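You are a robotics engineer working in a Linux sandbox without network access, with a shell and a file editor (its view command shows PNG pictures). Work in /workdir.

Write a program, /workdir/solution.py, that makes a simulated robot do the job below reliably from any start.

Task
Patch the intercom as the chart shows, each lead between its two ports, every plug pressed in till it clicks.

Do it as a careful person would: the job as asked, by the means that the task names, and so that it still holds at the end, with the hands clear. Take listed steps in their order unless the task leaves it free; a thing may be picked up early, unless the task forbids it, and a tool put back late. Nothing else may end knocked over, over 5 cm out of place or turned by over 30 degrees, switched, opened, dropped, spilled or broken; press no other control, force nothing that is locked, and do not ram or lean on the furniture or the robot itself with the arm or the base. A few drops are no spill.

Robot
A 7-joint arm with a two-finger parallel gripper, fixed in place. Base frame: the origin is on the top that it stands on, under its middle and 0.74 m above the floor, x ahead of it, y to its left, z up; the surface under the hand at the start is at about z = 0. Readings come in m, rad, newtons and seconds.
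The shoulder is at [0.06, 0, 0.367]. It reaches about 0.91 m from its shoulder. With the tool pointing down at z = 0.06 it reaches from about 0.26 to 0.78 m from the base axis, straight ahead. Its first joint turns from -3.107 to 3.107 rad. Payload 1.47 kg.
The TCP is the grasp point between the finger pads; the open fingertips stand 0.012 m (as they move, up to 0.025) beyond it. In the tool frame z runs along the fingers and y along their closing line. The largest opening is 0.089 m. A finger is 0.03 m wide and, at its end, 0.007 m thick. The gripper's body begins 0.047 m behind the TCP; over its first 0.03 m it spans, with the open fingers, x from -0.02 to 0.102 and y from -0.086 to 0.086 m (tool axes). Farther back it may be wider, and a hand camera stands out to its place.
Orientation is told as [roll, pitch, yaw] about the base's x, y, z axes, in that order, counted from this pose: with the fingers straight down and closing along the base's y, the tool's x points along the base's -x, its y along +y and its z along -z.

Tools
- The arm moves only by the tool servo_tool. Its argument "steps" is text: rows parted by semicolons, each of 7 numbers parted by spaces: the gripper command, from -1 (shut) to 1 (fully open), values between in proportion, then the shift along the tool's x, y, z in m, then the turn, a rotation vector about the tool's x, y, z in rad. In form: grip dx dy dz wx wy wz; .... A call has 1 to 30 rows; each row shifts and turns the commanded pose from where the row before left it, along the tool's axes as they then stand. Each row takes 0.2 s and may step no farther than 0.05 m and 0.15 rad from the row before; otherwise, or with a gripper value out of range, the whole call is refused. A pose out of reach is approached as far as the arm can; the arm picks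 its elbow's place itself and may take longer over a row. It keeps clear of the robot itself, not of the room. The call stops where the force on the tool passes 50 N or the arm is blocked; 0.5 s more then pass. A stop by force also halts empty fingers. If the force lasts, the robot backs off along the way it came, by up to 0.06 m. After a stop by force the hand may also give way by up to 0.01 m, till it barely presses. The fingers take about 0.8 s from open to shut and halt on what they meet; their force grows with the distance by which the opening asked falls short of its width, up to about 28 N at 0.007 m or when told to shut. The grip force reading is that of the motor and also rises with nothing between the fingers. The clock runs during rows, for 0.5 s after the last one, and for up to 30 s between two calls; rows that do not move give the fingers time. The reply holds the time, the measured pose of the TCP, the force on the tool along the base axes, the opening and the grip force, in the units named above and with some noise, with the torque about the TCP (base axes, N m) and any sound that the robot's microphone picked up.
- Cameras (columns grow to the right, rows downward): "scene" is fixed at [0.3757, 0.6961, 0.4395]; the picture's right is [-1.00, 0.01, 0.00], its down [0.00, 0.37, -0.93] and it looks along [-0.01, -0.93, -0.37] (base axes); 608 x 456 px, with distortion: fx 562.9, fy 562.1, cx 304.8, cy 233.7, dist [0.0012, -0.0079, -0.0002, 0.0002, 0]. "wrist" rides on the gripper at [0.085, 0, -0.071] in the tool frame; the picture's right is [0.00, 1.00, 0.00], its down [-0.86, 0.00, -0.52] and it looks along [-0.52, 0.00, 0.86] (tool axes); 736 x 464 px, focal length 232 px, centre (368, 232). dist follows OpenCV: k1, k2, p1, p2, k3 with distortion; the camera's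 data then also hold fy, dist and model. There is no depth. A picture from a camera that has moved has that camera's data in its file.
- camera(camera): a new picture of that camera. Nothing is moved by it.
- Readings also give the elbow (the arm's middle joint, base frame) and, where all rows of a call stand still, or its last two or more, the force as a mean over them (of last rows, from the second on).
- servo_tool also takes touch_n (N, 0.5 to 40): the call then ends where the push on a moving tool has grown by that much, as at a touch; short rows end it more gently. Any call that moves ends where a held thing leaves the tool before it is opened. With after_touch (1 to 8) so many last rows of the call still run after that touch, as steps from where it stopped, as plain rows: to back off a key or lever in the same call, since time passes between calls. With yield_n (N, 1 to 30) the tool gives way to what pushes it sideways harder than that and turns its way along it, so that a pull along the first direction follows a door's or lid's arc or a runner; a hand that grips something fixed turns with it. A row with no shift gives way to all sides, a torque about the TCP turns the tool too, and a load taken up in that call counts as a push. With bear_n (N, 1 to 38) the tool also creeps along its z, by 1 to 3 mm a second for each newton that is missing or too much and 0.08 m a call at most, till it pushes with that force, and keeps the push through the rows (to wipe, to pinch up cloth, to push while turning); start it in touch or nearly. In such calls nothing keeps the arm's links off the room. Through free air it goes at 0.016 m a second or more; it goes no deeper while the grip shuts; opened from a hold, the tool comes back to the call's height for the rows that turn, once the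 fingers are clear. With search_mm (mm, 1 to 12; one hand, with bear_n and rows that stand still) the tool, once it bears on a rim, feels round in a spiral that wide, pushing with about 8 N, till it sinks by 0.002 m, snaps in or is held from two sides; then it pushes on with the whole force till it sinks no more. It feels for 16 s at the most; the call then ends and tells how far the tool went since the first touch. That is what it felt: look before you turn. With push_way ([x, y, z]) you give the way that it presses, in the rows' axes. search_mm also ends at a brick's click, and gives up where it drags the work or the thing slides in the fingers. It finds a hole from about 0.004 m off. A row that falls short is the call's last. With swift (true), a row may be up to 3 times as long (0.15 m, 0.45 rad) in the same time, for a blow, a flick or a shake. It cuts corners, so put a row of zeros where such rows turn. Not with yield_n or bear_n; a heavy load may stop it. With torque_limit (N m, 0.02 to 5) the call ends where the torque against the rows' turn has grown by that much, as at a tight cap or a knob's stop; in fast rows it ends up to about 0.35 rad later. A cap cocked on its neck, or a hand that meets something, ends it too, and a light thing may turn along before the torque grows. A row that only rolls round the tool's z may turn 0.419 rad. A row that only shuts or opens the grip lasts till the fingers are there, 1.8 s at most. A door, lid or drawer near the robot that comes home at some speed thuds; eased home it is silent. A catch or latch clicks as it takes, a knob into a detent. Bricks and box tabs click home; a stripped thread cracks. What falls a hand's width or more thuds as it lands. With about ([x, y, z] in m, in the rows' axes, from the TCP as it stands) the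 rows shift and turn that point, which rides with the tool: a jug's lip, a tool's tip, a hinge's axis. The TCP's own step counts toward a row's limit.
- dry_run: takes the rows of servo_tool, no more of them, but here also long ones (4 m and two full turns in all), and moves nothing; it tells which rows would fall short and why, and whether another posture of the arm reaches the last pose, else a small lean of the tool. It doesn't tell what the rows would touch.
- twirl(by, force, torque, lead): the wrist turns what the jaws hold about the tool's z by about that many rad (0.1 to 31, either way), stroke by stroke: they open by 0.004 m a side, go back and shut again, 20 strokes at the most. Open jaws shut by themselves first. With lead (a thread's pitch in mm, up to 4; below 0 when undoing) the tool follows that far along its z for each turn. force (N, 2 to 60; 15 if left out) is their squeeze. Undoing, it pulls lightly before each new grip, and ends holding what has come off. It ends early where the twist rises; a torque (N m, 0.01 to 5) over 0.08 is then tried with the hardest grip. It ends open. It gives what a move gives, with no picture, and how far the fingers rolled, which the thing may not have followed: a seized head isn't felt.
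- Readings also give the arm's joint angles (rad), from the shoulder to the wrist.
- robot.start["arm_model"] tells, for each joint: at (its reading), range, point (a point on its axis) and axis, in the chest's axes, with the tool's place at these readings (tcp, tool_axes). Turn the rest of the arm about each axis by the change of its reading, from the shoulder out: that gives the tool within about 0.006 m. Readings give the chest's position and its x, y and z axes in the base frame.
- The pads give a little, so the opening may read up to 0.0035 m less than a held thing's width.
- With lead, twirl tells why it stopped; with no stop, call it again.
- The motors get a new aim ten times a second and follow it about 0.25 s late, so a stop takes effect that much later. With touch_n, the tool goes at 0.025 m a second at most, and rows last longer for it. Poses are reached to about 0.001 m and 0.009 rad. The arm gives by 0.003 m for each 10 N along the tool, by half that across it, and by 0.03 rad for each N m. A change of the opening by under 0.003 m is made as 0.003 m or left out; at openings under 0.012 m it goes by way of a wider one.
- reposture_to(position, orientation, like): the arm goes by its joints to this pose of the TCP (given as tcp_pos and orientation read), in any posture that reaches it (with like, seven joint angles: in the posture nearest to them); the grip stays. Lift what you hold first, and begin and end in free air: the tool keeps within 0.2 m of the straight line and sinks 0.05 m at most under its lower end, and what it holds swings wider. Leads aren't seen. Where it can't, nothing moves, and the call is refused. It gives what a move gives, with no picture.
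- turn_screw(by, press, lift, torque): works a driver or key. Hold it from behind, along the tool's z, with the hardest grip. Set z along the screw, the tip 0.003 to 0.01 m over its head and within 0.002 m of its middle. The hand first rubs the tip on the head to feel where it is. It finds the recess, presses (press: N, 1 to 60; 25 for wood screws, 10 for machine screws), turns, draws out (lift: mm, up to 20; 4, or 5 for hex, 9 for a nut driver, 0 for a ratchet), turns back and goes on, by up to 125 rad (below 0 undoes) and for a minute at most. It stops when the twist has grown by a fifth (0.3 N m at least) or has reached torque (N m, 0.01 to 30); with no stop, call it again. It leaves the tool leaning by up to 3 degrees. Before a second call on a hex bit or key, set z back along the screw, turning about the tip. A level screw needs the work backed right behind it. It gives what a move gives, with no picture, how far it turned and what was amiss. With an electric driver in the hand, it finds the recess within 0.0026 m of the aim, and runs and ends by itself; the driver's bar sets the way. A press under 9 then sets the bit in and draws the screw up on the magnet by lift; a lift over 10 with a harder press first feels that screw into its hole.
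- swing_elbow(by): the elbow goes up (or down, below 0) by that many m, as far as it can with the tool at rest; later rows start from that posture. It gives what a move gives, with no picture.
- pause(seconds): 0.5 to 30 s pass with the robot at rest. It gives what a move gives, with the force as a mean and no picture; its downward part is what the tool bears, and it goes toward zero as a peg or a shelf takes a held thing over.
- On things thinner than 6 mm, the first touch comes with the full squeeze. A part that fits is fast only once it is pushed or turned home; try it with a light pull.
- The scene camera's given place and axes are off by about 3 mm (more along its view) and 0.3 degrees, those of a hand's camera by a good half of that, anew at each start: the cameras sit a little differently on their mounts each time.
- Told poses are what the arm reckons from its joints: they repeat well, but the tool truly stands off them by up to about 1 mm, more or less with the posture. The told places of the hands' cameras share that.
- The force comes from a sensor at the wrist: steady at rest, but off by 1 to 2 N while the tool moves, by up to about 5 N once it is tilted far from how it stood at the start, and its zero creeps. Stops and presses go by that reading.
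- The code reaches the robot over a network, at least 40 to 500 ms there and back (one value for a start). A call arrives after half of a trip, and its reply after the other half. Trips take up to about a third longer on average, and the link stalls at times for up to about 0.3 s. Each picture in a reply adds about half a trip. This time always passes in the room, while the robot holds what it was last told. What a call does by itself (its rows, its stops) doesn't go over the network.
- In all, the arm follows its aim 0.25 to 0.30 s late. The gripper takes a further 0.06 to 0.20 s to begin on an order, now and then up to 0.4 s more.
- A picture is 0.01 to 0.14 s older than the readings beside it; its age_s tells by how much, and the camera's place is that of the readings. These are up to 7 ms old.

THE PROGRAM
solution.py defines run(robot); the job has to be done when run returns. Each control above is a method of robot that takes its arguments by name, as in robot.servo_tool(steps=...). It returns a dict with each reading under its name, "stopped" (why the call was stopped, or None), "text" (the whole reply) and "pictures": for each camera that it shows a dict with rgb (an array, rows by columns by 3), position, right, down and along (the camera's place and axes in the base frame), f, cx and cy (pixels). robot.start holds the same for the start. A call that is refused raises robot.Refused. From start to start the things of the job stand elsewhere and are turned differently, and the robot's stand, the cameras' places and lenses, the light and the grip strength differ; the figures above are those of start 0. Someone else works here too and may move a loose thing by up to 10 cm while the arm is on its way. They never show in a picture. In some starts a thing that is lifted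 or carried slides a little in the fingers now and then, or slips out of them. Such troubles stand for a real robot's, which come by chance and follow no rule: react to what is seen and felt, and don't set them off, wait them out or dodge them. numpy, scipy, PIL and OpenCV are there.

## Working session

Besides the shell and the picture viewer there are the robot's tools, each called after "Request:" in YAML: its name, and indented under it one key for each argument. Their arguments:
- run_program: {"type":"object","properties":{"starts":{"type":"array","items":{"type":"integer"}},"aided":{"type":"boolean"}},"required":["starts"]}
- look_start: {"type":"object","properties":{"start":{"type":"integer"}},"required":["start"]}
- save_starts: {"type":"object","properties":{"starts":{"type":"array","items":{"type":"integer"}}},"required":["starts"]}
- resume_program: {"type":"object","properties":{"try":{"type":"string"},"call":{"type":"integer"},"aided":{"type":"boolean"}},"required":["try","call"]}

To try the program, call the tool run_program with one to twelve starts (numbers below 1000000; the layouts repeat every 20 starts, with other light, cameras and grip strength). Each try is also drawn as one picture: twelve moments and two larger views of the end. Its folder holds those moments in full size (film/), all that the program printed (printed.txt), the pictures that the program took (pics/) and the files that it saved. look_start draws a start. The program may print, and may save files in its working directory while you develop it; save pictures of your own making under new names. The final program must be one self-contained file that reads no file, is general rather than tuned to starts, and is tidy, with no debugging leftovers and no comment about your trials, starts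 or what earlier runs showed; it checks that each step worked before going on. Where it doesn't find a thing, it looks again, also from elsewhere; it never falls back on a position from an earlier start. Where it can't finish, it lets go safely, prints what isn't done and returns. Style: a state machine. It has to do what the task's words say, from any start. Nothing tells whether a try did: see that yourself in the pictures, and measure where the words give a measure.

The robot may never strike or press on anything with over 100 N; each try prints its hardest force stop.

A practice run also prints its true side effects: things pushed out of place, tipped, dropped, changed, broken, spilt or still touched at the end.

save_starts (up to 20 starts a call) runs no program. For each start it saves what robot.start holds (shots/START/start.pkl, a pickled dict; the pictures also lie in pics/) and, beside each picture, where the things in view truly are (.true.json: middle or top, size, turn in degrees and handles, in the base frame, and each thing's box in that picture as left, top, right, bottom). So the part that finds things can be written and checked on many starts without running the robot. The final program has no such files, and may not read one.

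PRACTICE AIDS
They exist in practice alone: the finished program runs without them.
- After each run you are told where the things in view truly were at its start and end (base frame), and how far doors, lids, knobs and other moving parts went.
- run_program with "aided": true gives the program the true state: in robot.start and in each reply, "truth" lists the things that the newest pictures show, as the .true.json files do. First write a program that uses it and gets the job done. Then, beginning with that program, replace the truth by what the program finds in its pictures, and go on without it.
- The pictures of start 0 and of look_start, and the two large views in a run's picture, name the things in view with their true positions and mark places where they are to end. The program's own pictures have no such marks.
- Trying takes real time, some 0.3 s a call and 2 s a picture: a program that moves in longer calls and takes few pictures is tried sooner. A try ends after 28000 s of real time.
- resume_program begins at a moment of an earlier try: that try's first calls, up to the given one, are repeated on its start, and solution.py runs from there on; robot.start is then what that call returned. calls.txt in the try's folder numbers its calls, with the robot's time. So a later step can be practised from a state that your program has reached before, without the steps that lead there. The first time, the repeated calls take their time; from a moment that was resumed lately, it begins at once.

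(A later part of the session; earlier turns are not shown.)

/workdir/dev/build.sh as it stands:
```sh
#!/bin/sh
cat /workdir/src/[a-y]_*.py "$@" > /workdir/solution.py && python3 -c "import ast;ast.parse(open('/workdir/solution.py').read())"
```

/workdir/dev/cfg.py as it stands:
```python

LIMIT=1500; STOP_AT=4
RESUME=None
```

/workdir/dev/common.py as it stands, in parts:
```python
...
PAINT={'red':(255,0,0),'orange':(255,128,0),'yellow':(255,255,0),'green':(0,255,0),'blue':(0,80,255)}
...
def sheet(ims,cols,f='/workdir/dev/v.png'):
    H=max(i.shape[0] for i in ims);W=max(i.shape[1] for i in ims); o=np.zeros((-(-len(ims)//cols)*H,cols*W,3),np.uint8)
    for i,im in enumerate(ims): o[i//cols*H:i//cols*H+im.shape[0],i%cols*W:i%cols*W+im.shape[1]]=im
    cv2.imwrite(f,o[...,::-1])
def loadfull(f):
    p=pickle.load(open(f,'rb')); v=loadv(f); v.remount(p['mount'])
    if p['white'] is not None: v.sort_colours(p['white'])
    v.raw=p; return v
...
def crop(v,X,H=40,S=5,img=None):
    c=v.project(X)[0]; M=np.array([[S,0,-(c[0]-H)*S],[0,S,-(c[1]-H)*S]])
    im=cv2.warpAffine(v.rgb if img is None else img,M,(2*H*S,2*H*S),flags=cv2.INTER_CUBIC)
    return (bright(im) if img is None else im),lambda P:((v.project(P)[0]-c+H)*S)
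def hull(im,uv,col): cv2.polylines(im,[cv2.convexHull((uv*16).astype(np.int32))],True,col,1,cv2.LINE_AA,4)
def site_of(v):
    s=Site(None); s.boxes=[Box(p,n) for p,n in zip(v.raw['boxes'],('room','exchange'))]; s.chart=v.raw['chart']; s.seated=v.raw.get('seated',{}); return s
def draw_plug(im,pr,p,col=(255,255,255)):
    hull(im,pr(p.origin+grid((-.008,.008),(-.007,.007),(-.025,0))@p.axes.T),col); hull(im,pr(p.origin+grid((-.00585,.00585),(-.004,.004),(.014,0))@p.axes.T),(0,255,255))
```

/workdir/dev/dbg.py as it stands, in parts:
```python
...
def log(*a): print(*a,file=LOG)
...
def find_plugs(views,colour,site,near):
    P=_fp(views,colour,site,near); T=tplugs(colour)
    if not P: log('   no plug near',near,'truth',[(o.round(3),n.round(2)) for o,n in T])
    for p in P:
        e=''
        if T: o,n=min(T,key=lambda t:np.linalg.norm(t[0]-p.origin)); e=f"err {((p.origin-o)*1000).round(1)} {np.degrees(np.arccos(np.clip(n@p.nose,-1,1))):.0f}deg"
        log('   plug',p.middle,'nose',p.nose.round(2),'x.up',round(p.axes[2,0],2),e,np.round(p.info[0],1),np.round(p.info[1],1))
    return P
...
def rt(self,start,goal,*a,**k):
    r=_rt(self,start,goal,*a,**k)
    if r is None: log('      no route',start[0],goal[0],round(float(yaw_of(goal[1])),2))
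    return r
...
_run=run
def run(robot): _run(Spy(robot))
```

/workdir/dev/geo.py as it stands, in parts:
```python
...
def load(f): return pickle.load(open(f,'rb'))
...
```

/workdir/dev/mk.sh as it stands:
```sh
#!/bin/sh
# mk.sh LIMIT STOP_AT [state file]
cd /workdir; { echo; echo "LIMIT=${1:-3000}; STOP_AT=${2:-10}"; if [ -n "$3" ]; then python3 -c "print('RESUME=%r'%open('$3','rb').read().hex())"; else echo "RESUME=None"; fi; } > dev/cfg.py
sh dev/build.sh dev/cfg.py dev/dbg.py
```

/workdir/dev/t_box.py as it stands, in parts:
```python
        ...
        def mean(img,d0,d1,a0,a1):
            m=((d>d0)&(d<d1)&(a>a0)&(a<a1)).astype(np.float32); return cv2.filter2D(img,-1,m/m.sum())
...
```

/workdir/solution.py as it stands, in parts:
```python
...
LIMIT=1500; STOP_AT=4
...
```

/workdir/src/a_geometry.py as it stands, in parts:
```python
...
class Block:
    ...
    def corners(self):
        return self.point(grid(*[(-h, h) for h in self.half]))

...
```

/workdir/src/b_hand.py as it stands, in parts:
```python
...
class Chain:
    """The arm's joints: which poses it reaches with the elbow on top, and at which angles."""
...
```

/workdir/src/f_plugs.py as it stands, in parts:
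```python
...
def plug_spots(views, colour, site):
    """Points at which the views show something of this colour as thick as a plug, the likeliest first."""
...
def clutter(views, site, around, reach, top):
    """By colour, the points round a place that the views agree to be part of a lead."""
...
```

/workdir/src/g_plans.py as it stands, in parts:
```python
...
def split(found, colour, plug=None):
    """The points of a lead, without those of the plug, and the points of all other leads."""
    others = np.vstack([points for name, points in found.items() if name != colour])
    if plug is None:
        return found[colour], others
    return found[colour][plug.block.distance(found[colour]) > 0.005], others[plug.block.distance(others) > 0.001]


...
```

Request:
run_program:
  starts: [4,7,1,9]
  aided: true

```text
start 4: the program ran to its end; ended at 1023 s after 323 calls; force stops 0; side effects: none; picture: runs/015_start4/film.png
truly, at the start (base frame, m): red patch lead middle [0.437, 0.109, 0.003]; red plug middle [0.332, 0.159, 0.007], turned -105.0 degrees; red plug middle [0.321, 0.118, 0.007], turned -105.0 degrees; blue patch lead middle [0.438, -0.399, 0.003]; blue plug middle [0.32, -0.407, 0.007], turned -57.0 degrees; blue plug middle [0.343, -0.442, 0.007], turned -57.0 degrees; yellow patch lead middle [0.338, 0.049, 0.003]; yellow plug middle [0.223, 0.067, 0.007], turned -89.0 degrees; yellow plug middle [0.224, 0.025, 0.007], turned -89.0 degrees; green patch lead middle [0.267, -0.588, 0.003]; green plug middle [0.178, -0.513, 0.007], turned -119.0 degrees; green plug middle [0.157, -0.55, 0.007], turned -119.0 degrees; orange patch lead middle [0.487, 0.282, 0.003]; orange plug middle [0.37, 0.284, 0.007], turned -81.0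 degrees; orange plug middle [0.377, 0.243, 0.007], turned -81.0 degrees; patch chart middle [0.602, -0.238, 0.133], turned -86.0 degrees
truly, at the end (base frame, m): red patch lead middle [0.376, -0.041, 0.043]; red plug middle [0.39, -0.1, 0.067], turned 90.0 degrees; red plug middle [0.488, 0.041, 0.007], turned -55.0 degrees; blue patch lead middle [0.319, -0.194, 0.075]; blue plug middle [0.25, -0.3, 0.042], turned -89.0 degrees; blue plug middle [0.39, -0.15, 0.067], turned 91.0 degrees; yellow patch lead middle [0.409, 0.062, 0.008]; yellow plug middle [0.418, 0.186, 0.009], turned -175.0 degrees; yellow plug middle [0.427, 0.12, 0.007], turned 90.0 degrees; green patch lead middle [0.064, -0.418, 0.005]; green plug middle [0.176, -0.4, 0.01], turned 137.0 degrees; green plug middle [0.153, -0.348, 0.007], turned 106.0 degrees; orange patch lead middle [0.487, 0.282, 0.003]; orange plug middle [0.37, 0.284, 0.007], turned -81.0 degrees; orange plug middle [0.377, 0.243, 0.007], turned -81.0 degrees; patch chart middle [0.602, -0.238, 0.133], turned -86.0 degrees
BMCCCC B0:fgsbpR B1:fgsbpR Y0:fm R1:fgsd G0:fgsbpbpbd O0:fm G0:fm R1:fm Y0:fm O0:fm G0:fm Y0:fm R1:fgsbpR R0:fm R0:fm | seated 3 t 1022 real 1508 Counter({'snap': 3})
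Not done: the red lead is not in port 3 (from the left) of the room box.
Not done: the orange lead is not in port 2 (from the left) of the room box.
Not done: the orange lead is not in port 5 (from the left) of the exchange box.
Not done: the yellow lead is not in port 1 (from the left) of the room box.
Not done: the yellow lead is not in port 3 (from the left) of the exchange box.
Not done: the green lead is not in port 4 (from the left) of the room box.
Not done: the green lead is not in port 4 (from the left) of the exchange box.

start 7: the program ran to its end; ended at 941 s after 321 calls; force stops 0; side effects: ic blue lead a is still touched; picture: runs/015_start7/film.png
truly, at the start (base frame, m): red patch lead middle [0.49, 0.131, 0.004]; red plug middle [0.376, 0.157, 0.007], turned -92.0 degrees; red plug middle [0.374, 0.115, 0.007], turned -92.0 degrees; blue patch lead middle [0.404, -0.497, 0.003]; blue plug middle [0.289, -0.477, 0.007], turned -90.0 degrees; blue plug middle [0.289, -0.519, 0.007], turned -90.0 degrees; yellow patch lead middle [0.338, 0.034, 0.003]; yellow plug middle [0.221, 0.041, 0.007], turned -83.0 degrees; yellow plug middle [0.226, -0.001, 0.007], turned -83.0 degrees; green patch lead middle [0.272, -0.533, 0.003]; green plug middle [0.157, -0.525, 0.007], turned -50.0 degrees; green plug middle [0.184, -0.557, 0.007], turned -50.0 degrees; orange patch lead middle [0.383, 0.158, 0.018]; orange plug middle [0.289, 0.172, 0.007], turned -103.0 degrees; orange plug middle [0.279, 0.131, 0.007], turned -103.0 degrees
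truly, at the end (base frame, m): red patch lead middle [0.263, -0.093, 0.024]; red plug middle [0.382, -0.059, 0.009], turned 100.0 degrees; red plug middle [0.29, 0.026, 0.007], turned 155.0 degrees; blue patch lead middle [0.244, -0.453, 0.056]; blue plug middle [0.219, -0.396, 0.072], turned 0.0 degrees; blue plug middle [0.105, -0.483, 0.008], turned 2.0 degrees; yellow patch lead middle [0.299, -0.049, 0.016]; yellow plug middle [0.421, -0.021, 0.011], turned 43.0 degrees; green patch lead middle [0.151, -0.492, 0.004]; green plug middle [0.235, -0.445, 0.008], turned 174.0 degrees; green plug middle [0.249, -0.478, 0.007], turned 126.0 degrees; orange patch lead middle [0.335, -0.271, 0.084]; orange plug middle [0.25, -0.2, 0.042], turned 89.0 degrees; orange plug middle [0.39, -0.35, 0.067], turned 91.0 degrees; patch chart middle [0.611, -0.183, 0.133], turned -90.0 degrees
BMCCCC Y0:fm B0:fm G0:fgsd R1:fm O0:fm B0:fm G0:fm R1:fm Y0:fm O0:fgsbpR O1:fgsbpR B0:fgsbd G0:fgsd R1:fm Y0:fgsbd B0:fgsb | seated 2 t 941 real 1506 Counter({'snap': 2, 'thud': 1})
Not done: the red lead is not in port 3 (from the left) of the room box.
Not done: the red lead is not in port 1 (from the left) of the exchange box.
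Not done: the yellow lead is not in port 1 (from the left) of the room box.
Not done: the yellow lead is not in port 3 (from the left) of the exchange box.
Not done: the green lead is not in port 4 (from the left) of the room box.
Not done: the green lead is not in port 4 (from the left) of the exchange box.
Not done: the blue lead is not in port 5 (from the left) of the room box.
Not done: the blue lead is not in port 2 (from the left) of the exchange box.

start 1: the program ran to its end; ended at 1108 s after 382 calls; force stops 0; side effects: ic red lead b is still touched; picture: runs/015_start1/film.png
truly, at the start (base frame, m): red patch lead middle [0.243, 0.538, 0.003]; red plug middle [0.126, 0.53, 0.007], turned -75.0 degrees; red plug middle [0.137, 0.489, 0.007], turned -75.0 degrees; blue patch lead middle [0.262, 0.087, 0.004]; blue plug middle [0.175, 0.072, 0.007], turned -52.0 degrees; yellow patch lead middle [0.45, 0.538, 0.003]; yellow plug middle [0.337, 0.506, 0.007], turned -64.0 degrees; yellow plug middle [0.355, 0.469, 0.007], turned -64.0 degrees; green patch lead middle [0.446, -0.074, 0.003]; green plug middle [0.326, -0.082, 0.007], turned -59.0 degrees; green plug middle [0.348, -0.118, 0.007], turned -59.0 degrees; orange patch lead middle [0.232, 0.647, 0.003]; orange plug middle [0.115, 0.636, 0.007], turned -74.0 degrees; orange plug middle [0.127, 0.596, 0.007], turned -74.0 degrees; patch chart middle [0.567, 0.161, 0.133], turned -92.0 degrees
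truly, at the end (base frame, m): red patch lead middle [0.301, 0.377, 0.073]; red plug middle [0.39, 0.35, 0.067], turned 89.0 degrees; red plug middle [0.253, 0.395, 0.078], turned 0.0 degrees; blue patch lead middle [0.262, 0.087, 0.004]; blue plug middle [0.175, 0.072, 0.007], turned -52.0 degrees; yellow patch lead middle [0.353, 0.438, 0.017]; yellow plug middle [0.266, 0.511, 0.008], turned -91.0 degrees; yellow plug middle [0.233, 0.447, 0.008], turned 180.0 degrees; green plug middle [0.326, -0.079, 0.007], turned -67.0 degrees; green plug middle [0.348, -0.119, 0.007], turned -58.0 degrees; orange patch lead middle [0.266, 0.352, 0.05]; orange plug middle [0.334, 0.42, 0.007], turned 176.0 degrees; orange plug middle [0.25, 0.3, 0.042], turned -90.0 degrees; patch chart middle [0.597, 0.152, 0.133], turned -85.0 degrees
BMC B0:fm Y0:fm R1:fm G1:fgsd O0:fgsbpbpbpR O1:fm O1:fgsbd O1:fm O1:fm B0:fm Y0:fm R1:fm G1:fm O1:fm B0:fm Y0:fm R1:fgsbpR R0:fm R0:fgsb | seated 2 t 1108 real 1573 Counter({'snap': 2})
Not done: the red lead is not in port 3 (from the left) of the room box.
Not done: the orange lead is not in port 5 (from the left) of the exchange box.
Not done: the yellow lead is not in port 1 (from the left) of the room box.
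Not done: the yellow lead is not in port 3 (from the left) of the exchange box.
Not done: the green lead is not in port 4 (from the left) of the room box.
Not done: the green lead is not in port 4 (from the left) of the exchange box.
Not done: the blue lead is not in port 5 (from the left) of the room box.
Not done: the blue lead is not in port 2 (from the left) of the exchange box.

start 9: the program ran to its end; ended at 776 s after 274 calls; force stops 1, the hardest at 50 N; side effects: ic red lead is still touched; picture: runs/015_start9/film.png
truly, at the start (base frame, m): red patch lead middle [0.366, 0.204, 0.005]; red plug middle [0.248, 0.232, 0.007], turned -95.0 degrees; red plug middle [0.253, 0.18, 0.007], turned -90.0 degrees; blue patch lead middle [0.384, -0.334, 0.003]; blue plug middle [0.284, -0.287, 0.007], turned -78.0 degrees; blue plug middle [0.293, -0.329, 0.007], turned -78.0 degrees; yellow patch lead middle [0.366, 0.169, 0.005]; yellow plug middle [0.267, 0.103, 0.007], turned -48.0 degrees; yellow plug middle [0.3, 0.076, 0.007], turned -48.0 degrees; green patch lead middle [0.274, -0.362, 0.003]; green plug middle [0.182, -0.287, 0.007], turned -109.0 degrees; green plug middle [0.168, -0.327, 0.007], turned -109.0 degrees; orange patch lead middle [0.357, 0.279, 0.003]; orange plug middle [0.252, 0.331, 0.007], turned -106.0 degrees; orange plug middle [0.241, 0.291, 0.007], turned -106.0 degrees; patch chart middle [0.521, -0.177, 0.133], turned -80.0 degrees
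truly, at the end (base frame, m): red patch lead middle [0.17, -0.004, 0.073]; red plug middle [0.249, 0.116, 0.007], turned -37.0 degrees; red plug middle [0.2, -0.1, 0.042], turned 89.0 degrees; blue patch lead middle [0.242, -0.284, 0.01]; blue plug middle [0.143, -0.35, 0.009], turned 119.0 degrees; blue plug middle [0.202, -0.339, 0.007], turned 83.0 degrees; yellow patch lead middle [0.381, 0.183, 0.003]; yellow plug middle [0.272, 0.113, 0.007], turned -42.0 degrees; yellow plug middle [0.404, 0.052, 0.007], turned 1.0 degrees; green patch lead middle [0.128, -0.321, 0.005]; green plug middle [0.227, -0.264, 0.008], turned 145.0 degrees; green plug middle [0.227, -0.369, 0.007], turned 71.0 degrees; orange patch lead middle [0.279, -0.216, 0.048]; orange plug middle [0.34, -0.2, 0.067], turned 91.0 degrees; orange plug middle [0.256, -0.077, 0.008], turned -90.0 degrees; patch chart middle [0.521, -0.177, 0.133], turned -80.0 degrees
BMC B0:fm G0:fgsbd R0:fm O1:fm G0:fm B0:fgsbpbpbpbpd R0:fgsbpbpR Y1:fm Y1:fm O1:fgsbpbpbpbpR | seated 2 t 776 real 1503 Counter({'snap': 2})
Not done: the red lead is not in port 1 (from the left) of the exchange box.
Not done: the orange lead is not in port 2 (from the left) of the room box.
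Not done: the yellow lead is not in port 1 (from the left) of the room box.
Not done: the yellow lead is not in port 3 (from the left) of the exchange box.
Not done: the green lead is not in port 4 (from the left) of the room box.
Not done: the green lead is not in port 4 (from the left) of the exchange box.
Not done: the blue lead is not in port 5 (from the left) of the room box.
Not done: the blue lead is not in port 2 (from the left) of the exchange box.
```

```bash
cd /workdir
sed -i 's/^def run(robot): _run(Spy(robot))/def run(robot): Job(Spy(robot)).work()/' dev/dbg.py
sed -n '/FIND_PLUG/,$p' runs/015_start4/log.txt | cut -c1-190 | head -75
```

```text
== FIND_PLUG blue (0, 4) call 30 t 78 real 85
      #31 servo_ t82 n5  [ 0.451 -0.319  0.18 ] F [-0.4  0.3  0.2] w 0.0296 J3 -0.4 J7 -3.0  
      #32 repost t83 n1  [ 0.452 -0.319  0.18 ] F [-0.5  0.   0.3] w 0.0296 J3 0.0 J7 -2.8  
      pic 011_find_plug_blue
      #34 servo_ t86 n5  [ 0.469 -0.411  0.114] F [-0.2  0.6  0.1] w 0.0296 J3 -0.0 J7 -2.9  
      pic 012_find_plug_blue
      #36 servo_ t94 n30  [ 0.33  -0.471  0.115] F [-0.1  0.1  0.2] w 0.0296 J3 -0.7 J7 0.0  
      #37 servo_ t99 n22  [ 0.232 -0.487  0.115] F [0.1 0.3 0.2] w 0.0296 J3 -1.1 J7 2.2  
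      pic 013_find_plug_blue
   plug [ 0.321 -0.405  0.007] nose [-0.84 -0.55  0.  ] x.up 0.0 err [-0.4  0.6  0. ] 0deg [5.4 5.1 4.7] [3.9 4.4 3.4]
   plug [ 0.344 -0.441  0.007] nose [-0.83 -0.55  0.  ] x.up 0.0 err [-0.9  0.3  0. ] 0deg [5.6 5.3 4.9] [3.9 4.3 3.8]
   grasps 6 [(1.71, 1.0, 0.03, True), (2.36, 1.13, 0.03, True)]
   grasps 14 [(6.56, 0.85, 0.03, True), (7.04, 1.13, 0.03, True)]
== GRASP blue (0, 4) call 38 t 99 real 107
      #39 servo_ t106 n15  [ 0.34  -0.388  0.089] F [-0.1  0.3 -0.5] w 0.0296 J3 -1.0 J7 1.4  
      pic 014_grasp_blue
   shift [-0.2 -0.3]
      #41 servo_ t110 n17 {'touch_n': 5} [ 0.326 -0.401  0.03 ] F [ 0.2  0.  -0.5] w 0.0296 J3 -0.9 J7 1.4  
      #42 servo_ t112 n1  [ 0.326 -0.401  0.03 ] F [0.2 0.  0. ] w 0.0159 J3 -0.9 J7 1.4  
== STAND_UP blue (0, 4) call 42 t 112 real 120
      #43 servo_ t124 n30 {'touch_n': 7} [ 0.289 -0.371  0.14 ] F [-0.1 -0.4  0.3] w 0.0159 J3 0.8 J7 -1.7  
      #44 servo_ t129 n10 {'touch_n': 7} [ 0.281 -0.364  0.086] F [-0.2  0.   0.2] w 0.0159 J3 0.7 J7 -2.1  
      pic 015_stand_up_blue
   held exp [-10.  17.] 1.0 seen (array([-11.1,  18.3]), np.float64(1.0), array([4.9, 4.3], dtype=float32)) true pv [-11.6   0.   17.7] sl 1.05 tiperr exp [ 0.7 -0.1  0.6] seen [-0.4 -0.1  2
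      #46 servo_ t132 n7 {'touch_n': 4} [ 0.281 -0.362  0.056] F [-0.1 -0.2  0.1] w 0.0159 J3 0.6 J7 -2.0  
      #47 servo_ t137 n20  [ 0.281 -0.335  0.076] F [ -1.4 -10.4   5.4] w 0.0159 J3 0.6 J7 -2.0  
      #48 servo_ t138 n2  [ 0.281 -0.331  0.077] F [-1.6 -9.5  7.3] w 0.0159 J3 0.6 J7 -2.0  
      #49 servo_ t139 n2  [ 0.281 -0.326  0.077] F [-2.1 -8.1  8.9] w 0.0159 J3 0.6 J7 -2.0  
      #50 servo_ t140 n1  [ 0.281 -0.324  0.077] F [-1.  -7.5  8.7] w 0.0159 J3 0.6 J7 -2.0  
      #51 servo_ t142 n3  [ 0.281 -0.334  0.102] F [ 0.1 -0.1 -0.3] w 0.0159 J3 0.7 J7 -2.1  
== BRING blue (0, 4) call 51 t 142 real 179
      #52 servo_ t151 n30 {'touch_n': 7} [ 0.247 -0.309  0.141] F [ 0.  -0.1 -0.1] w 0.0159 J3 0.5 J7 0.9  
      #53 servo_ t155 n13 {'touch_n': 7} [ 0.236 -0.3    0.106] F [-0.2  0.2  0.4] w 0.0159 J3 0.3 J7 2.1  
      pic 016_bring_blue
   held exp [-10.  17.] 0.02 seen (array([-9.3, 14.9]), np.float64(0.02), array([5.2, 4.1], dtype=float32)) true pv [-11.5  -1.   16.1] sl 0.12 tiperr exp [-1.9  1.1  0.9] seen [-1.2  1.1 -1
== PRESS blue (0, 4) call 54 t 155 real 211
      #55 servo_ t158 n4 {'touch_n': 4} [ 0.237 -0.3    0.086] F [-0.3  0.1  0.4] w 0.0159 J3 0.3 J7 2.2  
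      #56 servo_ t160 n11 {'touch_n': 4} [ 0.236 -0.3    0.078] F [-0.5  0.4  0.4] w 0.0159 J3 0.3 J7 2.3 stopped in row 6: the force on the tool changed by as much as was asked; the command
      #57 servo_ t164 n3 {'bear_n': 25, 'search_mm': 4} [ 0.234 -0.299  0.064] F [0.  1.  2.1] w 0.0159 J3 0.4 J7 2.2 stopped in row 3: it sank and bears again, or is held from two sides; th
== RELEASE blue (0, 4) call 57 t 164 real 228
      #58 servo_ t166 n1  [ 0.234 -0.299  0.064] F [-0.1  0.7  0.6] w 0.0241 J3 0.4 J7 2.2  
      #59 servo_ t170 n2 {'touch_n': 7} [ 0.234 -0.299  0.134] F [-0.2  0.1  0. ] w 0.0241 J3 0.6 J7 1.9  
      #60 servo_ t171 n1  [ 0.234 -0.298  0.134] F [ 0.   0.2 -0.1] w 0.03 J3 0.6 J7 1.9  
== CHOOSE blue (0, 4) call 60 t 171 real 235
== FIND_PLUG blue (1, 1) call 60 t 171 real 235
      #61 servo_ t174 n11  [ 0.359 -0.31   0.173] F [-0.5  0.1  0.3] w 0.03 J3 0.8 J7 2.5  
      #62 repost t176 n1  [ 0.359 -0.31   0.173] F [-0.4  0.1  0.2] w 0.03 J3 -0.0 J7 2.3  
      pic 017_find_plug_blue
      #64 servo_ t180 n9  [ 0.358 -0.516  0.114] F [-0.2  0.   0.3] w 0.03 J3 -0.1 J7 2.1  
      pic 018_find_plug_blue
      #66 servo_ t184 n12  [ 0.474 -0.36   0.114] F [-0.1 -0.1 -0.1] w 0.03 J3 -0.1 J7 2.6  
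      pic 019_find_plug_blue
   plug [ 0.338 -0.408  0.009] nose [ 0.13 -0.99 -0.08] x.up 1.0 err [  2.5 -19.9   0.1] 172deg [5.1 5.  5.5] [4.5 4.2 4.7]
   grasps 8 [(1.09, 1.0, 0.03, False), (1.34, 1.0, 0.024, False)]
== GRASP blue (1, 1) call 67 t 184 real 247
      #68 servo_ t190 n20  [ 0.337 -0.387  0.093] F [-0.3  0.3  0.1] w 0.03 J3 -0.4 J7 2.1  
      pic 020_grasp_blue
   shift [-0.1  0.2]
      #70 servo_ t196 n17 {'touch_n': 5} [ 0.338 -0.403  0.032] F [-0.3  0.3  0.4] w 0.03 J3 -0.3 J7 2.5  
      #71 servo_ t197 n1  [ 0.338 -0.403  0.032] F [-0.5  0.3  0.6] w 0.0159 J3 -0.3 J7 2.5  
== STAND_UP blue (1, 1) call 71 t 197 real 255
      #72 servo_ t210 n30 {'touch_n': 7} [ 0.371 -0.362  0.181] F [-0.4  0.3  0.2] w 0.0159 J3 1.0 J7 -2.1  
      #73 servo_ t214 n3 {'touch_n': 7} [ 0.371 -0.362  0.11 ] F [-0.5  0.   0.3] w 0.0159 J3 0.8 J7 -1.9  
      pic 021_stand_up_blue
   held exp [-10.  17.] 1.0 seen (array([-9.8, 18.4]), np.float64(1.0), array([5. , 4.3], dtype=float32)) true pv [ 3.5  0.5 24.1] sl -1.05 tiperr exp [42.8 -0.2 -0.7] seen [42.9 -0.2  0.7]
      #75 servo_ t217 n7 {'touch_n': 4} [ 0.37 -0.36  0.08] F [-0.5  0.3  0.1] w 0.0159 J3 0.7 J7 -1.9  
      #76 servo_ t222 n20  [ 0.37  -0.328  0.098] F [-0.6 -5.5  1.1] w 0.0159 J3 0.8 J7 -1.9  
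      #77 servo_ t223 n2  [ 0.37  -0.326  0.097] F [-0.9 -5.3  1.3] w 0.0159 J3 0.8 J7 -1.9  
      #78 servo_ t224 n3  [ 0.37  -0.334  0.123] F [-0.1 -0.2  0.3] w 0.0159 J3 0.8 J7 -1.9  
== BRING blue (1, 1) call 78 t 224 real 307
      #79 servo_ t234 n30 {'touch_n': 7} [ 0.384 -0.198  0.18 ] F [-0.8 -0.2 -0.1] w 0.0159 J3 0.7 J7 1.1  
      #80 servo_ t240 n15 {'touch_n': 7} [ 0.375 -0.148  0.129] F [-0.9 -0.1  0. ] w 0.0159 J3 1.0 J7 2.7  
      pic 022_bring_blue
   held exp [-10.  17.] 0.05 seen (array([-11.2,  19.6]), np.float64(0.05), array([4.9, 4. ], dtype=float32)) true pv [-11.8  -0.7  18.6] sl -0.00 tiperr exp [ 3.6  0.6 -1.4] seen [2.4 0.6 1
== PRESS blue (1, 1) call 81 t 240 real 338
```

View /workdir/runs/015_start4/film.png

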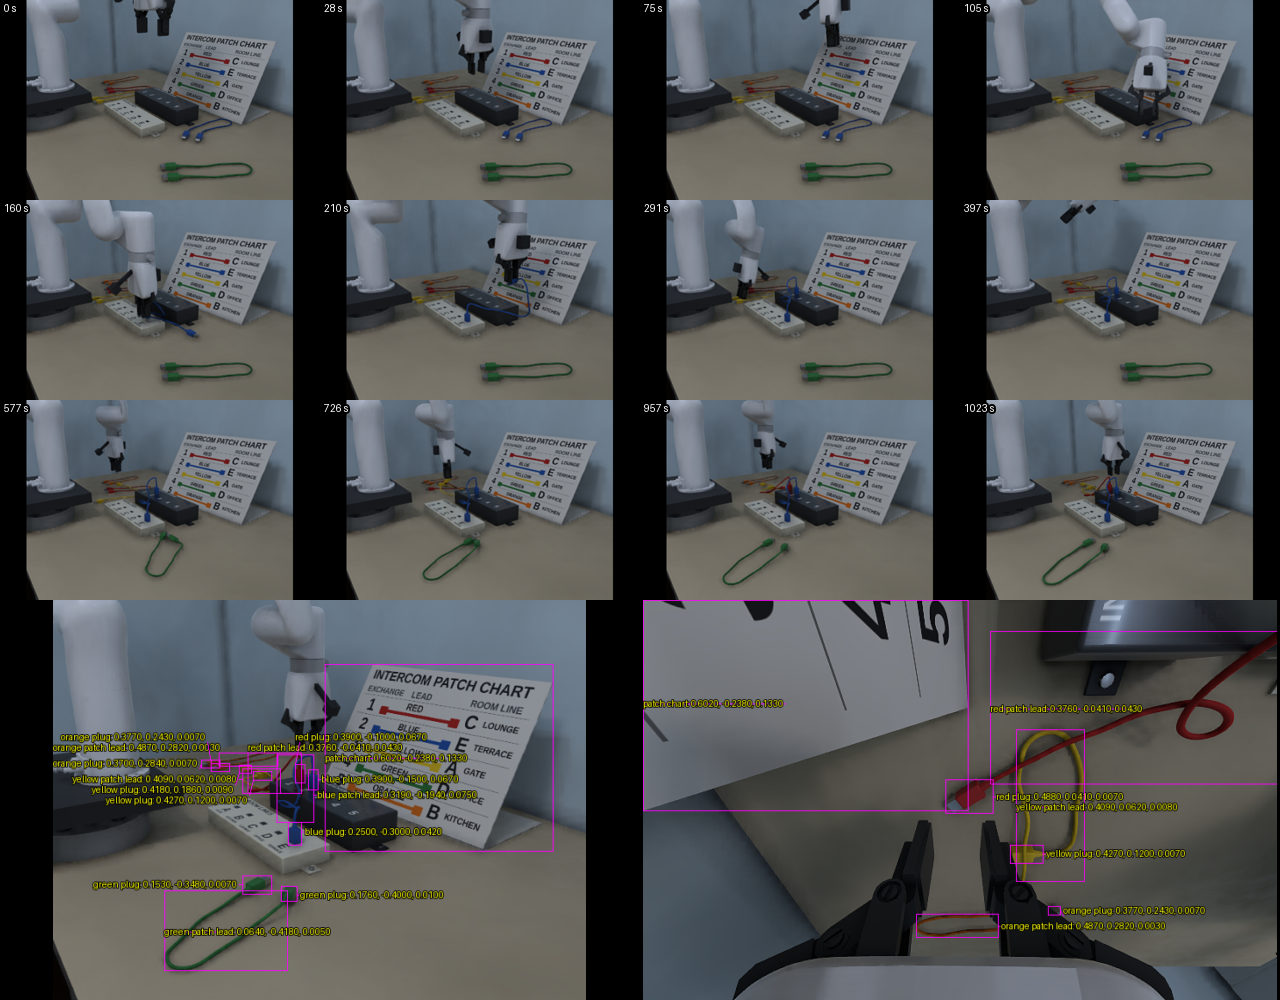

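```bash
cd /workdir; cat > dev/lg.py <<'E'
import sys,re,glob
# lg.py run from_call to_call [v]
d=glob.glob(f'/workdir/runs/{sys.argv[1]}')[0]; a=int(sys.argv[2]) if len(sys.argv)>2 else 0; b=int(sys.argv[3]) if len(sys.argv)>3 else 1e9; v=len(sys.argv)>4
call=0; out=''; nr=0; pics=[]
for l in open(d+'/log.txt'):
    l=l.rstrip(); m=re.search(r'#(\d+) ',l) or re.search(r' call (\d+)',l)
    if m: call=int(m.group(1))
    if not a<=call<=b: continue
    l=re.sub(r'np\.float\d\d|array|, dtype=float32','',l); l=re.sub(r'\s+',' ',l).replace('[ ','[').replace(' ]',']')
    l=l.replace('the force on the tool changed by as much as was asked','TOUCH').replace('stopped in row','row').replace('it sank and bears again, or is held from two sides','SANK').replace("'touch_n': ",'T').replace('servo_ ','')
    l=re.sub(r'; the? ?c?o?m?m?.*?( snap| thud| click|$)',r'\1',l)
    if 'no route' in l: nr+=1; last=l; continue
    if nr: print('  ',last,'x',nr); nr=0
    if l.startswith(' pic'): 
        pics.append(l[5:8]); continue
    if l.startswith('== CHOOSE'): continue
    if l.startswith(' #') and not v and not ('row' in l or 'thud' in l): continue
    print((('['+','.join(pics)+']') if pics else '')+l[:230]); pics=[]
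E
python3 dev/lg.py 015_start4 88 235
```

```text
    no route [0.312 -0.15 0.176] [0.309 0.142 0.132] 3.14 x 1
    no route [0.308 -0.076 0.155] [0.349 0.125 0.11] 3.14 x 2
[023,024,025] plug [0.225 0.026 0.007] nose [-1. -0.01 0.] x.up 0.0 err [-0.9 0.8 0.] 0deg [5.8 5.7 5.8] [5.4 5.3 5.4]
 plug [0.224 0.067 0.007] nose [-1. -0.01 0.] x.up 0.0 err [-0.7 0.5 0.] 0deg [5.9 5.8 5.6] [5.4 5.5 5.1]
 grasps 0 []
 grasps 0 []
 shifting 49 [(1.09, False), (1.09, False)]
 shifting 50 [(1.08, False), (1.08, False)]
== MOVE_LEAD yellow (0, 0) call 96 t 277 real 393
== FIND_PLUG red (1, 0) call 104 t 317 real 461
[026,027,028] plug [0.332 0.158 0.007] nose [-0.97 0.25 0.] x.up 0.0 err [-1.5 -0.5 0.] 0deg [5.2 5.3 6.] [4.2 4.5 5.3]
 plug [0.321 0.118 0.007] nose [-0.96 0.26 0.] x.up 0.0 err [-1.4 0.4 0.] 0deg [5.4 5.5 5.8] [4.5 5. 5.3]
 grasps 20 [(0.78, 0.7, 0.024, True), (1.02, 1.0, 0.024, True)]
 grasps 8 [(15.35, 1.13, 0.024, True), (15.46, 1.13, 0.03, True)]
== GRASP red (1, 0) call 110 t 325 real 472
[029] shift [0.7 -1.4]
== STAND_UP red (1, 0) call 115 t 342 real 488
    no route [0.345 0.155 0.029] [0.462 -0.245 0.118] 3.14 x 20
== PUT_DOWN red (1, 0) call 115 t 342 real 508
    no route [0.345 0.155 0.029] [0.502 0.196 0.055] -1.57 x 22
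== FIND_PLUG green (0, 3) call 119 t 380 real 569
    no route [0.345 0.155 0.099] [0.16 -0.488 0.214] 2.89 x 12
[030,031,032,033,034] plug [0.179 -0.512 0.009] nose [-0.86 0.5 0.03] x.up -0.29 err [-0.3 2. 2.] 2deg [5.3 5.7 5.2] [2.5 4.2 4.]
 grasps 8 [(1.78, 1.0, 0.03, True), (1.81, 0.85, 0.03, True)]
== GRASP green (0, 3) call 131 t 418 real 619
[035] shift [-1.1 -0.1]
== STAND_UP green (0, 3) call 136 t 437 real 636
[036] held exp [-10. 17.] 1.0 seen (([-13.2, 22.]), (1.0), ([4.6, 2.8])) true pv [-14.8 -0.4 22.1] sl 0.99 tiperr exp [4.9 -0.9 -5.2] seen [1.7 -0.9 -0.2]
== BRING green (0, 3) call 142 t 468 real 695
[037] held exp [-13.2 22.] 0.03 seen (([-17.8, 24.5]), (0.03), ([4.7, 2.4])) true pv [-14.3 0.9 20.4] sl 0.08 tiperr exp [-0.5 -0.9 1.5] seen [-5.1 -0.9 4.]
== PRESS green (0, 3) call 144 t 479 real 720
 #146 t484 n11 {T4} [0.273 -0.248 0.083] F [-0.7 -0.4 1.2] w 0.0159 J3 2.1 J7 -1.5 row 8: TOUCH
 #147 t494 n3 {'bear_n': 25, 'search_mm': 4} [0.27 -0.249 0.068] F [-0.4 -1.1 -1.6] w 0.0159 J3 2.2 J7 -1.5 row 3: SANK
== BRING green (0, 3) call 148 t 497 real 765
[038] held exp [-17.8 24.5] 0.03 seen (([-19.9, 22.7]), (0.03), ([5. , 2.7])) true pv [-14.6 0.3 15.5] sl 0.08 tiperr exp [-4.8 -0.2 8.9] seen [-7. -0.2 7.1]
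== PRESS green (0, 3) call 150 t 504 real 780
 #152 t510 n11 {T4} [0.275 -0.248 0.079] F [-0.6 -0.7 1.3] w 0.0159 J3 2.1 J7 -1.6 row 10: TOUCH
 #153 t521 n3 {'bear_n': 25, 'search_mm': 4} [0.271 -0.25 0.064] F [-0.4 -0.6 3.7] w 0.0159 J3 2.1 J7 -1.4 row 3: SANK
== BRING green (0, 3) call 154 t 524 real 831
[039] held exp [-19.9 22.7] 0.03 seen None true pv [-14.8 0.1 10.8] sl 0.10 tiperr exp [-7.5 -0.4 11.8] seen None
== PUT_DOWN green (0, 3) call 156 t 531 real 848
== FIND_PLUG orange (0, 1) call 161 t 555 real 894
[040,041,042] plug [0.378 0.243 0.007] nose [-0.99 -0.16 0.] x.up 0.0 err [-1. -0.6 0.] 0deg [5.4 5.6 5.6] [4.8 5.3 5.]
 plug [0.371 0.284 0.007] nose [-0.99 -0.16 0.] x.up 0.0 err [-0.6 -0.4 0.] 0deg [5.6 5.6 5.5] [5. 5.3 4.8]
 grasps 13 [(11.97, 0.55, 0.024, True), (14.1, 0.7, 0.024, True)]
 grasps 19 [(5.34, 0.55, 0.03, True), (6.59, 1.13, 0.024, True)]
 shifting 200 [(1.02, False), (1.02, False)]
 shifting 200 [(1.12, True), (1.12, True)]
== MOVE_LEAD orange (0, 1) call 168 t 569 real 911
 #171 t583 n17 {T5} [0.416 0.249 0.031] F [-0.3 -0.4 0.8] w 0.0181 J3 0.0 J7 -2.6 row 17: TOUCH
== FIND_PLUG green (0, 3) call 173 t 587 real 925
[043,044,045] plug [0.259 -0.372 0.007] nose [0.8 0.6 0.] x.up 0.0 err [-0.2 0.9 0.] 0deg [5.5 5.5 5.8] [4.2 4.3 4.5]
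 plug [0.27 -0.407 0.011] nose [-0. 1. 0.01] x.up 0.73 err [-0.5 1.8 0.6] 1deg [4.5 5.5 4.5] [3.4 4.7 3.2]
 grasps 7 [(2.34, 0.7, 0.024, True), (2.39, 0.85, 0.024, True)]
 grasps 0 []
 shifting 187 [(1.08, False), (1.08, False)]
 shifting 195 [(1.1, False), (1.1, False)]
== MOVE_LEAD green (0, 3) call 181 t 610 real 948
== FIND_PLUG red (1, 0) call 189 t 640 real 992
    no route [0.155 -0.385 0.104] [0.331 0.311 0.18] -3.14 x 1
[046,047,048] plug [0.333 0.157 0.007] nose [-0.97 0.25 0.] x.up 0.0 err [-0.3 -0.2 0.] 0deg [5.7 5.5 5.7] [5.1 4.7 5.3]
 plug [0.322 0.118 0.007] nose [-0.96 0.27 0.] x.up 0.0 err [-0.9 0.6 0.] 1deg [5.6 5.7 5.6] [5.1 4.9 5.2]
 grasps 20 [(8.51, 0.85, 0.024, True), (8.94, 1.0, 0.024, True)]
 grasps 8 [(8.07, 0.7, 0.03, True), (9.92, 0.85, 0.03, True)]
 shifting 170 [(1.52, False), (1.52, False)]
 shifting 171 [(1.03, False), (1.03, False)]
== MOVE_LEAD red (1, 0) call 196 t 659 real 1013
 #198 t669 n17 {T5} [0.358 0.107 0.025] F [0.3 -0.8 1.3] w 0.0178 J3 0.0 J7 -2.5 row 17: TOUCH
== FIND_PLUG yellow (0, 0) call 204 t 691 real 1077
[049,050,051] plug [0.29 0.042 0.007] nose [-0.99 0.12 0.] x.up 0.0 err [-1.3 0.9 0.] 1deg [5.6 5.9 5.2] [4.2 5.2 4.9]
 grasps 0 []
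 shifting 80 [(0.48, True), (0.48, True)]
== MOVE_LEAD yellow (0, 0) call 211 t 702 real 1089
[052] shift [-0.5 0.4]
 #218 t732 n5 {T3} [0.413 0.072 0.044] F [-0.3 -1.3 0.9] w 0.0159 J3 0.0 J7 1.8 row 3: TOUCH
== FIND_PLUG orange (0, 1) call 221 t 739 real 1139
[053,054,055] plug [0.378 0.243 0.007] nose [-0.99 -0.16 0.] x.up 0.0 err [-0.9 -0.6 0.] 0deg [5.6 5.7 4.5] [4.9 5.2 3.7]
 plug [0.372 0.284 0.007] nose [-0.99 -0.16 0.] x.up 0.0 err [-0.3 -0.5 0.] 0deg [5.7 5.8 4.7] [4.9 5.2 4.]
 grasps 13 [(20.67, 0.7, 0.03, True), (22.41, 0.55, 0.024, True)]
 grasps 19 [(21.95, 1.13, 0.024, True), (23.1, 1.0, 0.024, True)]
 shifting 170 [(1.6, False), (1.6, False)]
 shifting 168 [(1.64, False), (1.64, False)]
== MOVE_LEAD orange (0, 1) call 227 t 748 real 1151
== FIND_PLUG green (0, 3) call 235 t 775 real 1176
```

```bash
cd /workdir/dev; cat >> common.py <<'E'
def pics(run,*ns): return [loadfull(glob.glob(f'/workdir/runs/{run}/{n:03d}_*.pkl')[0]) for n in ns]
def full_site(run,v):
    s=site_of(v); n=int(run.split('start')[1])%20; s.chain=Chain(pickle.load(open(f'/workdir/shots/{n}/start.pkl','rb'))); return s
def dots(im,uv,col):
    for u in uv: cv2.circle(im,tuple(np.round(u).astype(int).tolist()),1,col,-1)
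E
cat > t_cl.py <<'E'
from common import *
run=sys.argv[1]; V=pics(run,*map(int,sys.argv[2:])); col=V[0].raw['colour']; site=full_site(run,V[0])
sp=plug_spots(V,col,site); P=find_plugs(V,col,site,sp[0]); m=np.mean([p.middle for p in P],0) if P else sp[0]
t=time.time(); F=clutter(V,site,m,.1,.1); print(time.time()-t,{k:len(x) for k,x in F.items()},[v.position-m for v in V])
ims=[]
for v in V:
    im,pr=crop(v,m,120,2)
    for p in P: draw_plug(im,pr,p)
    ims.append(im)
for ax in (0,1):
    im=np.zeros((480,480,3),np.uint8)
    for k,x in F.items(): dots(im,(x-m)[:,[1,0] if ax==0 else [0,2]]*[-2300,-2300]+240,PAINT[k])
    for p in P: hull(im,(p.block.corners()-m)[:,[1,0] if ax==0 else [0,2]]*[-2300,-2300]+240,(255,255,255))
    ims.append(im)
sheet(ims,3)
E
python3 t_cl.py 015_start4 40 41 42
```

```text
0.3199782371520996 {'red': 253, 'orange': 1375, 'yellow': 614, 'green': 0, 'blue': 0} [array([ 0.15 , -0.068,  0.242]), array([ 0.123, -0.089,  0.189]), array([-0.054,  0.088,  0.189])]
```

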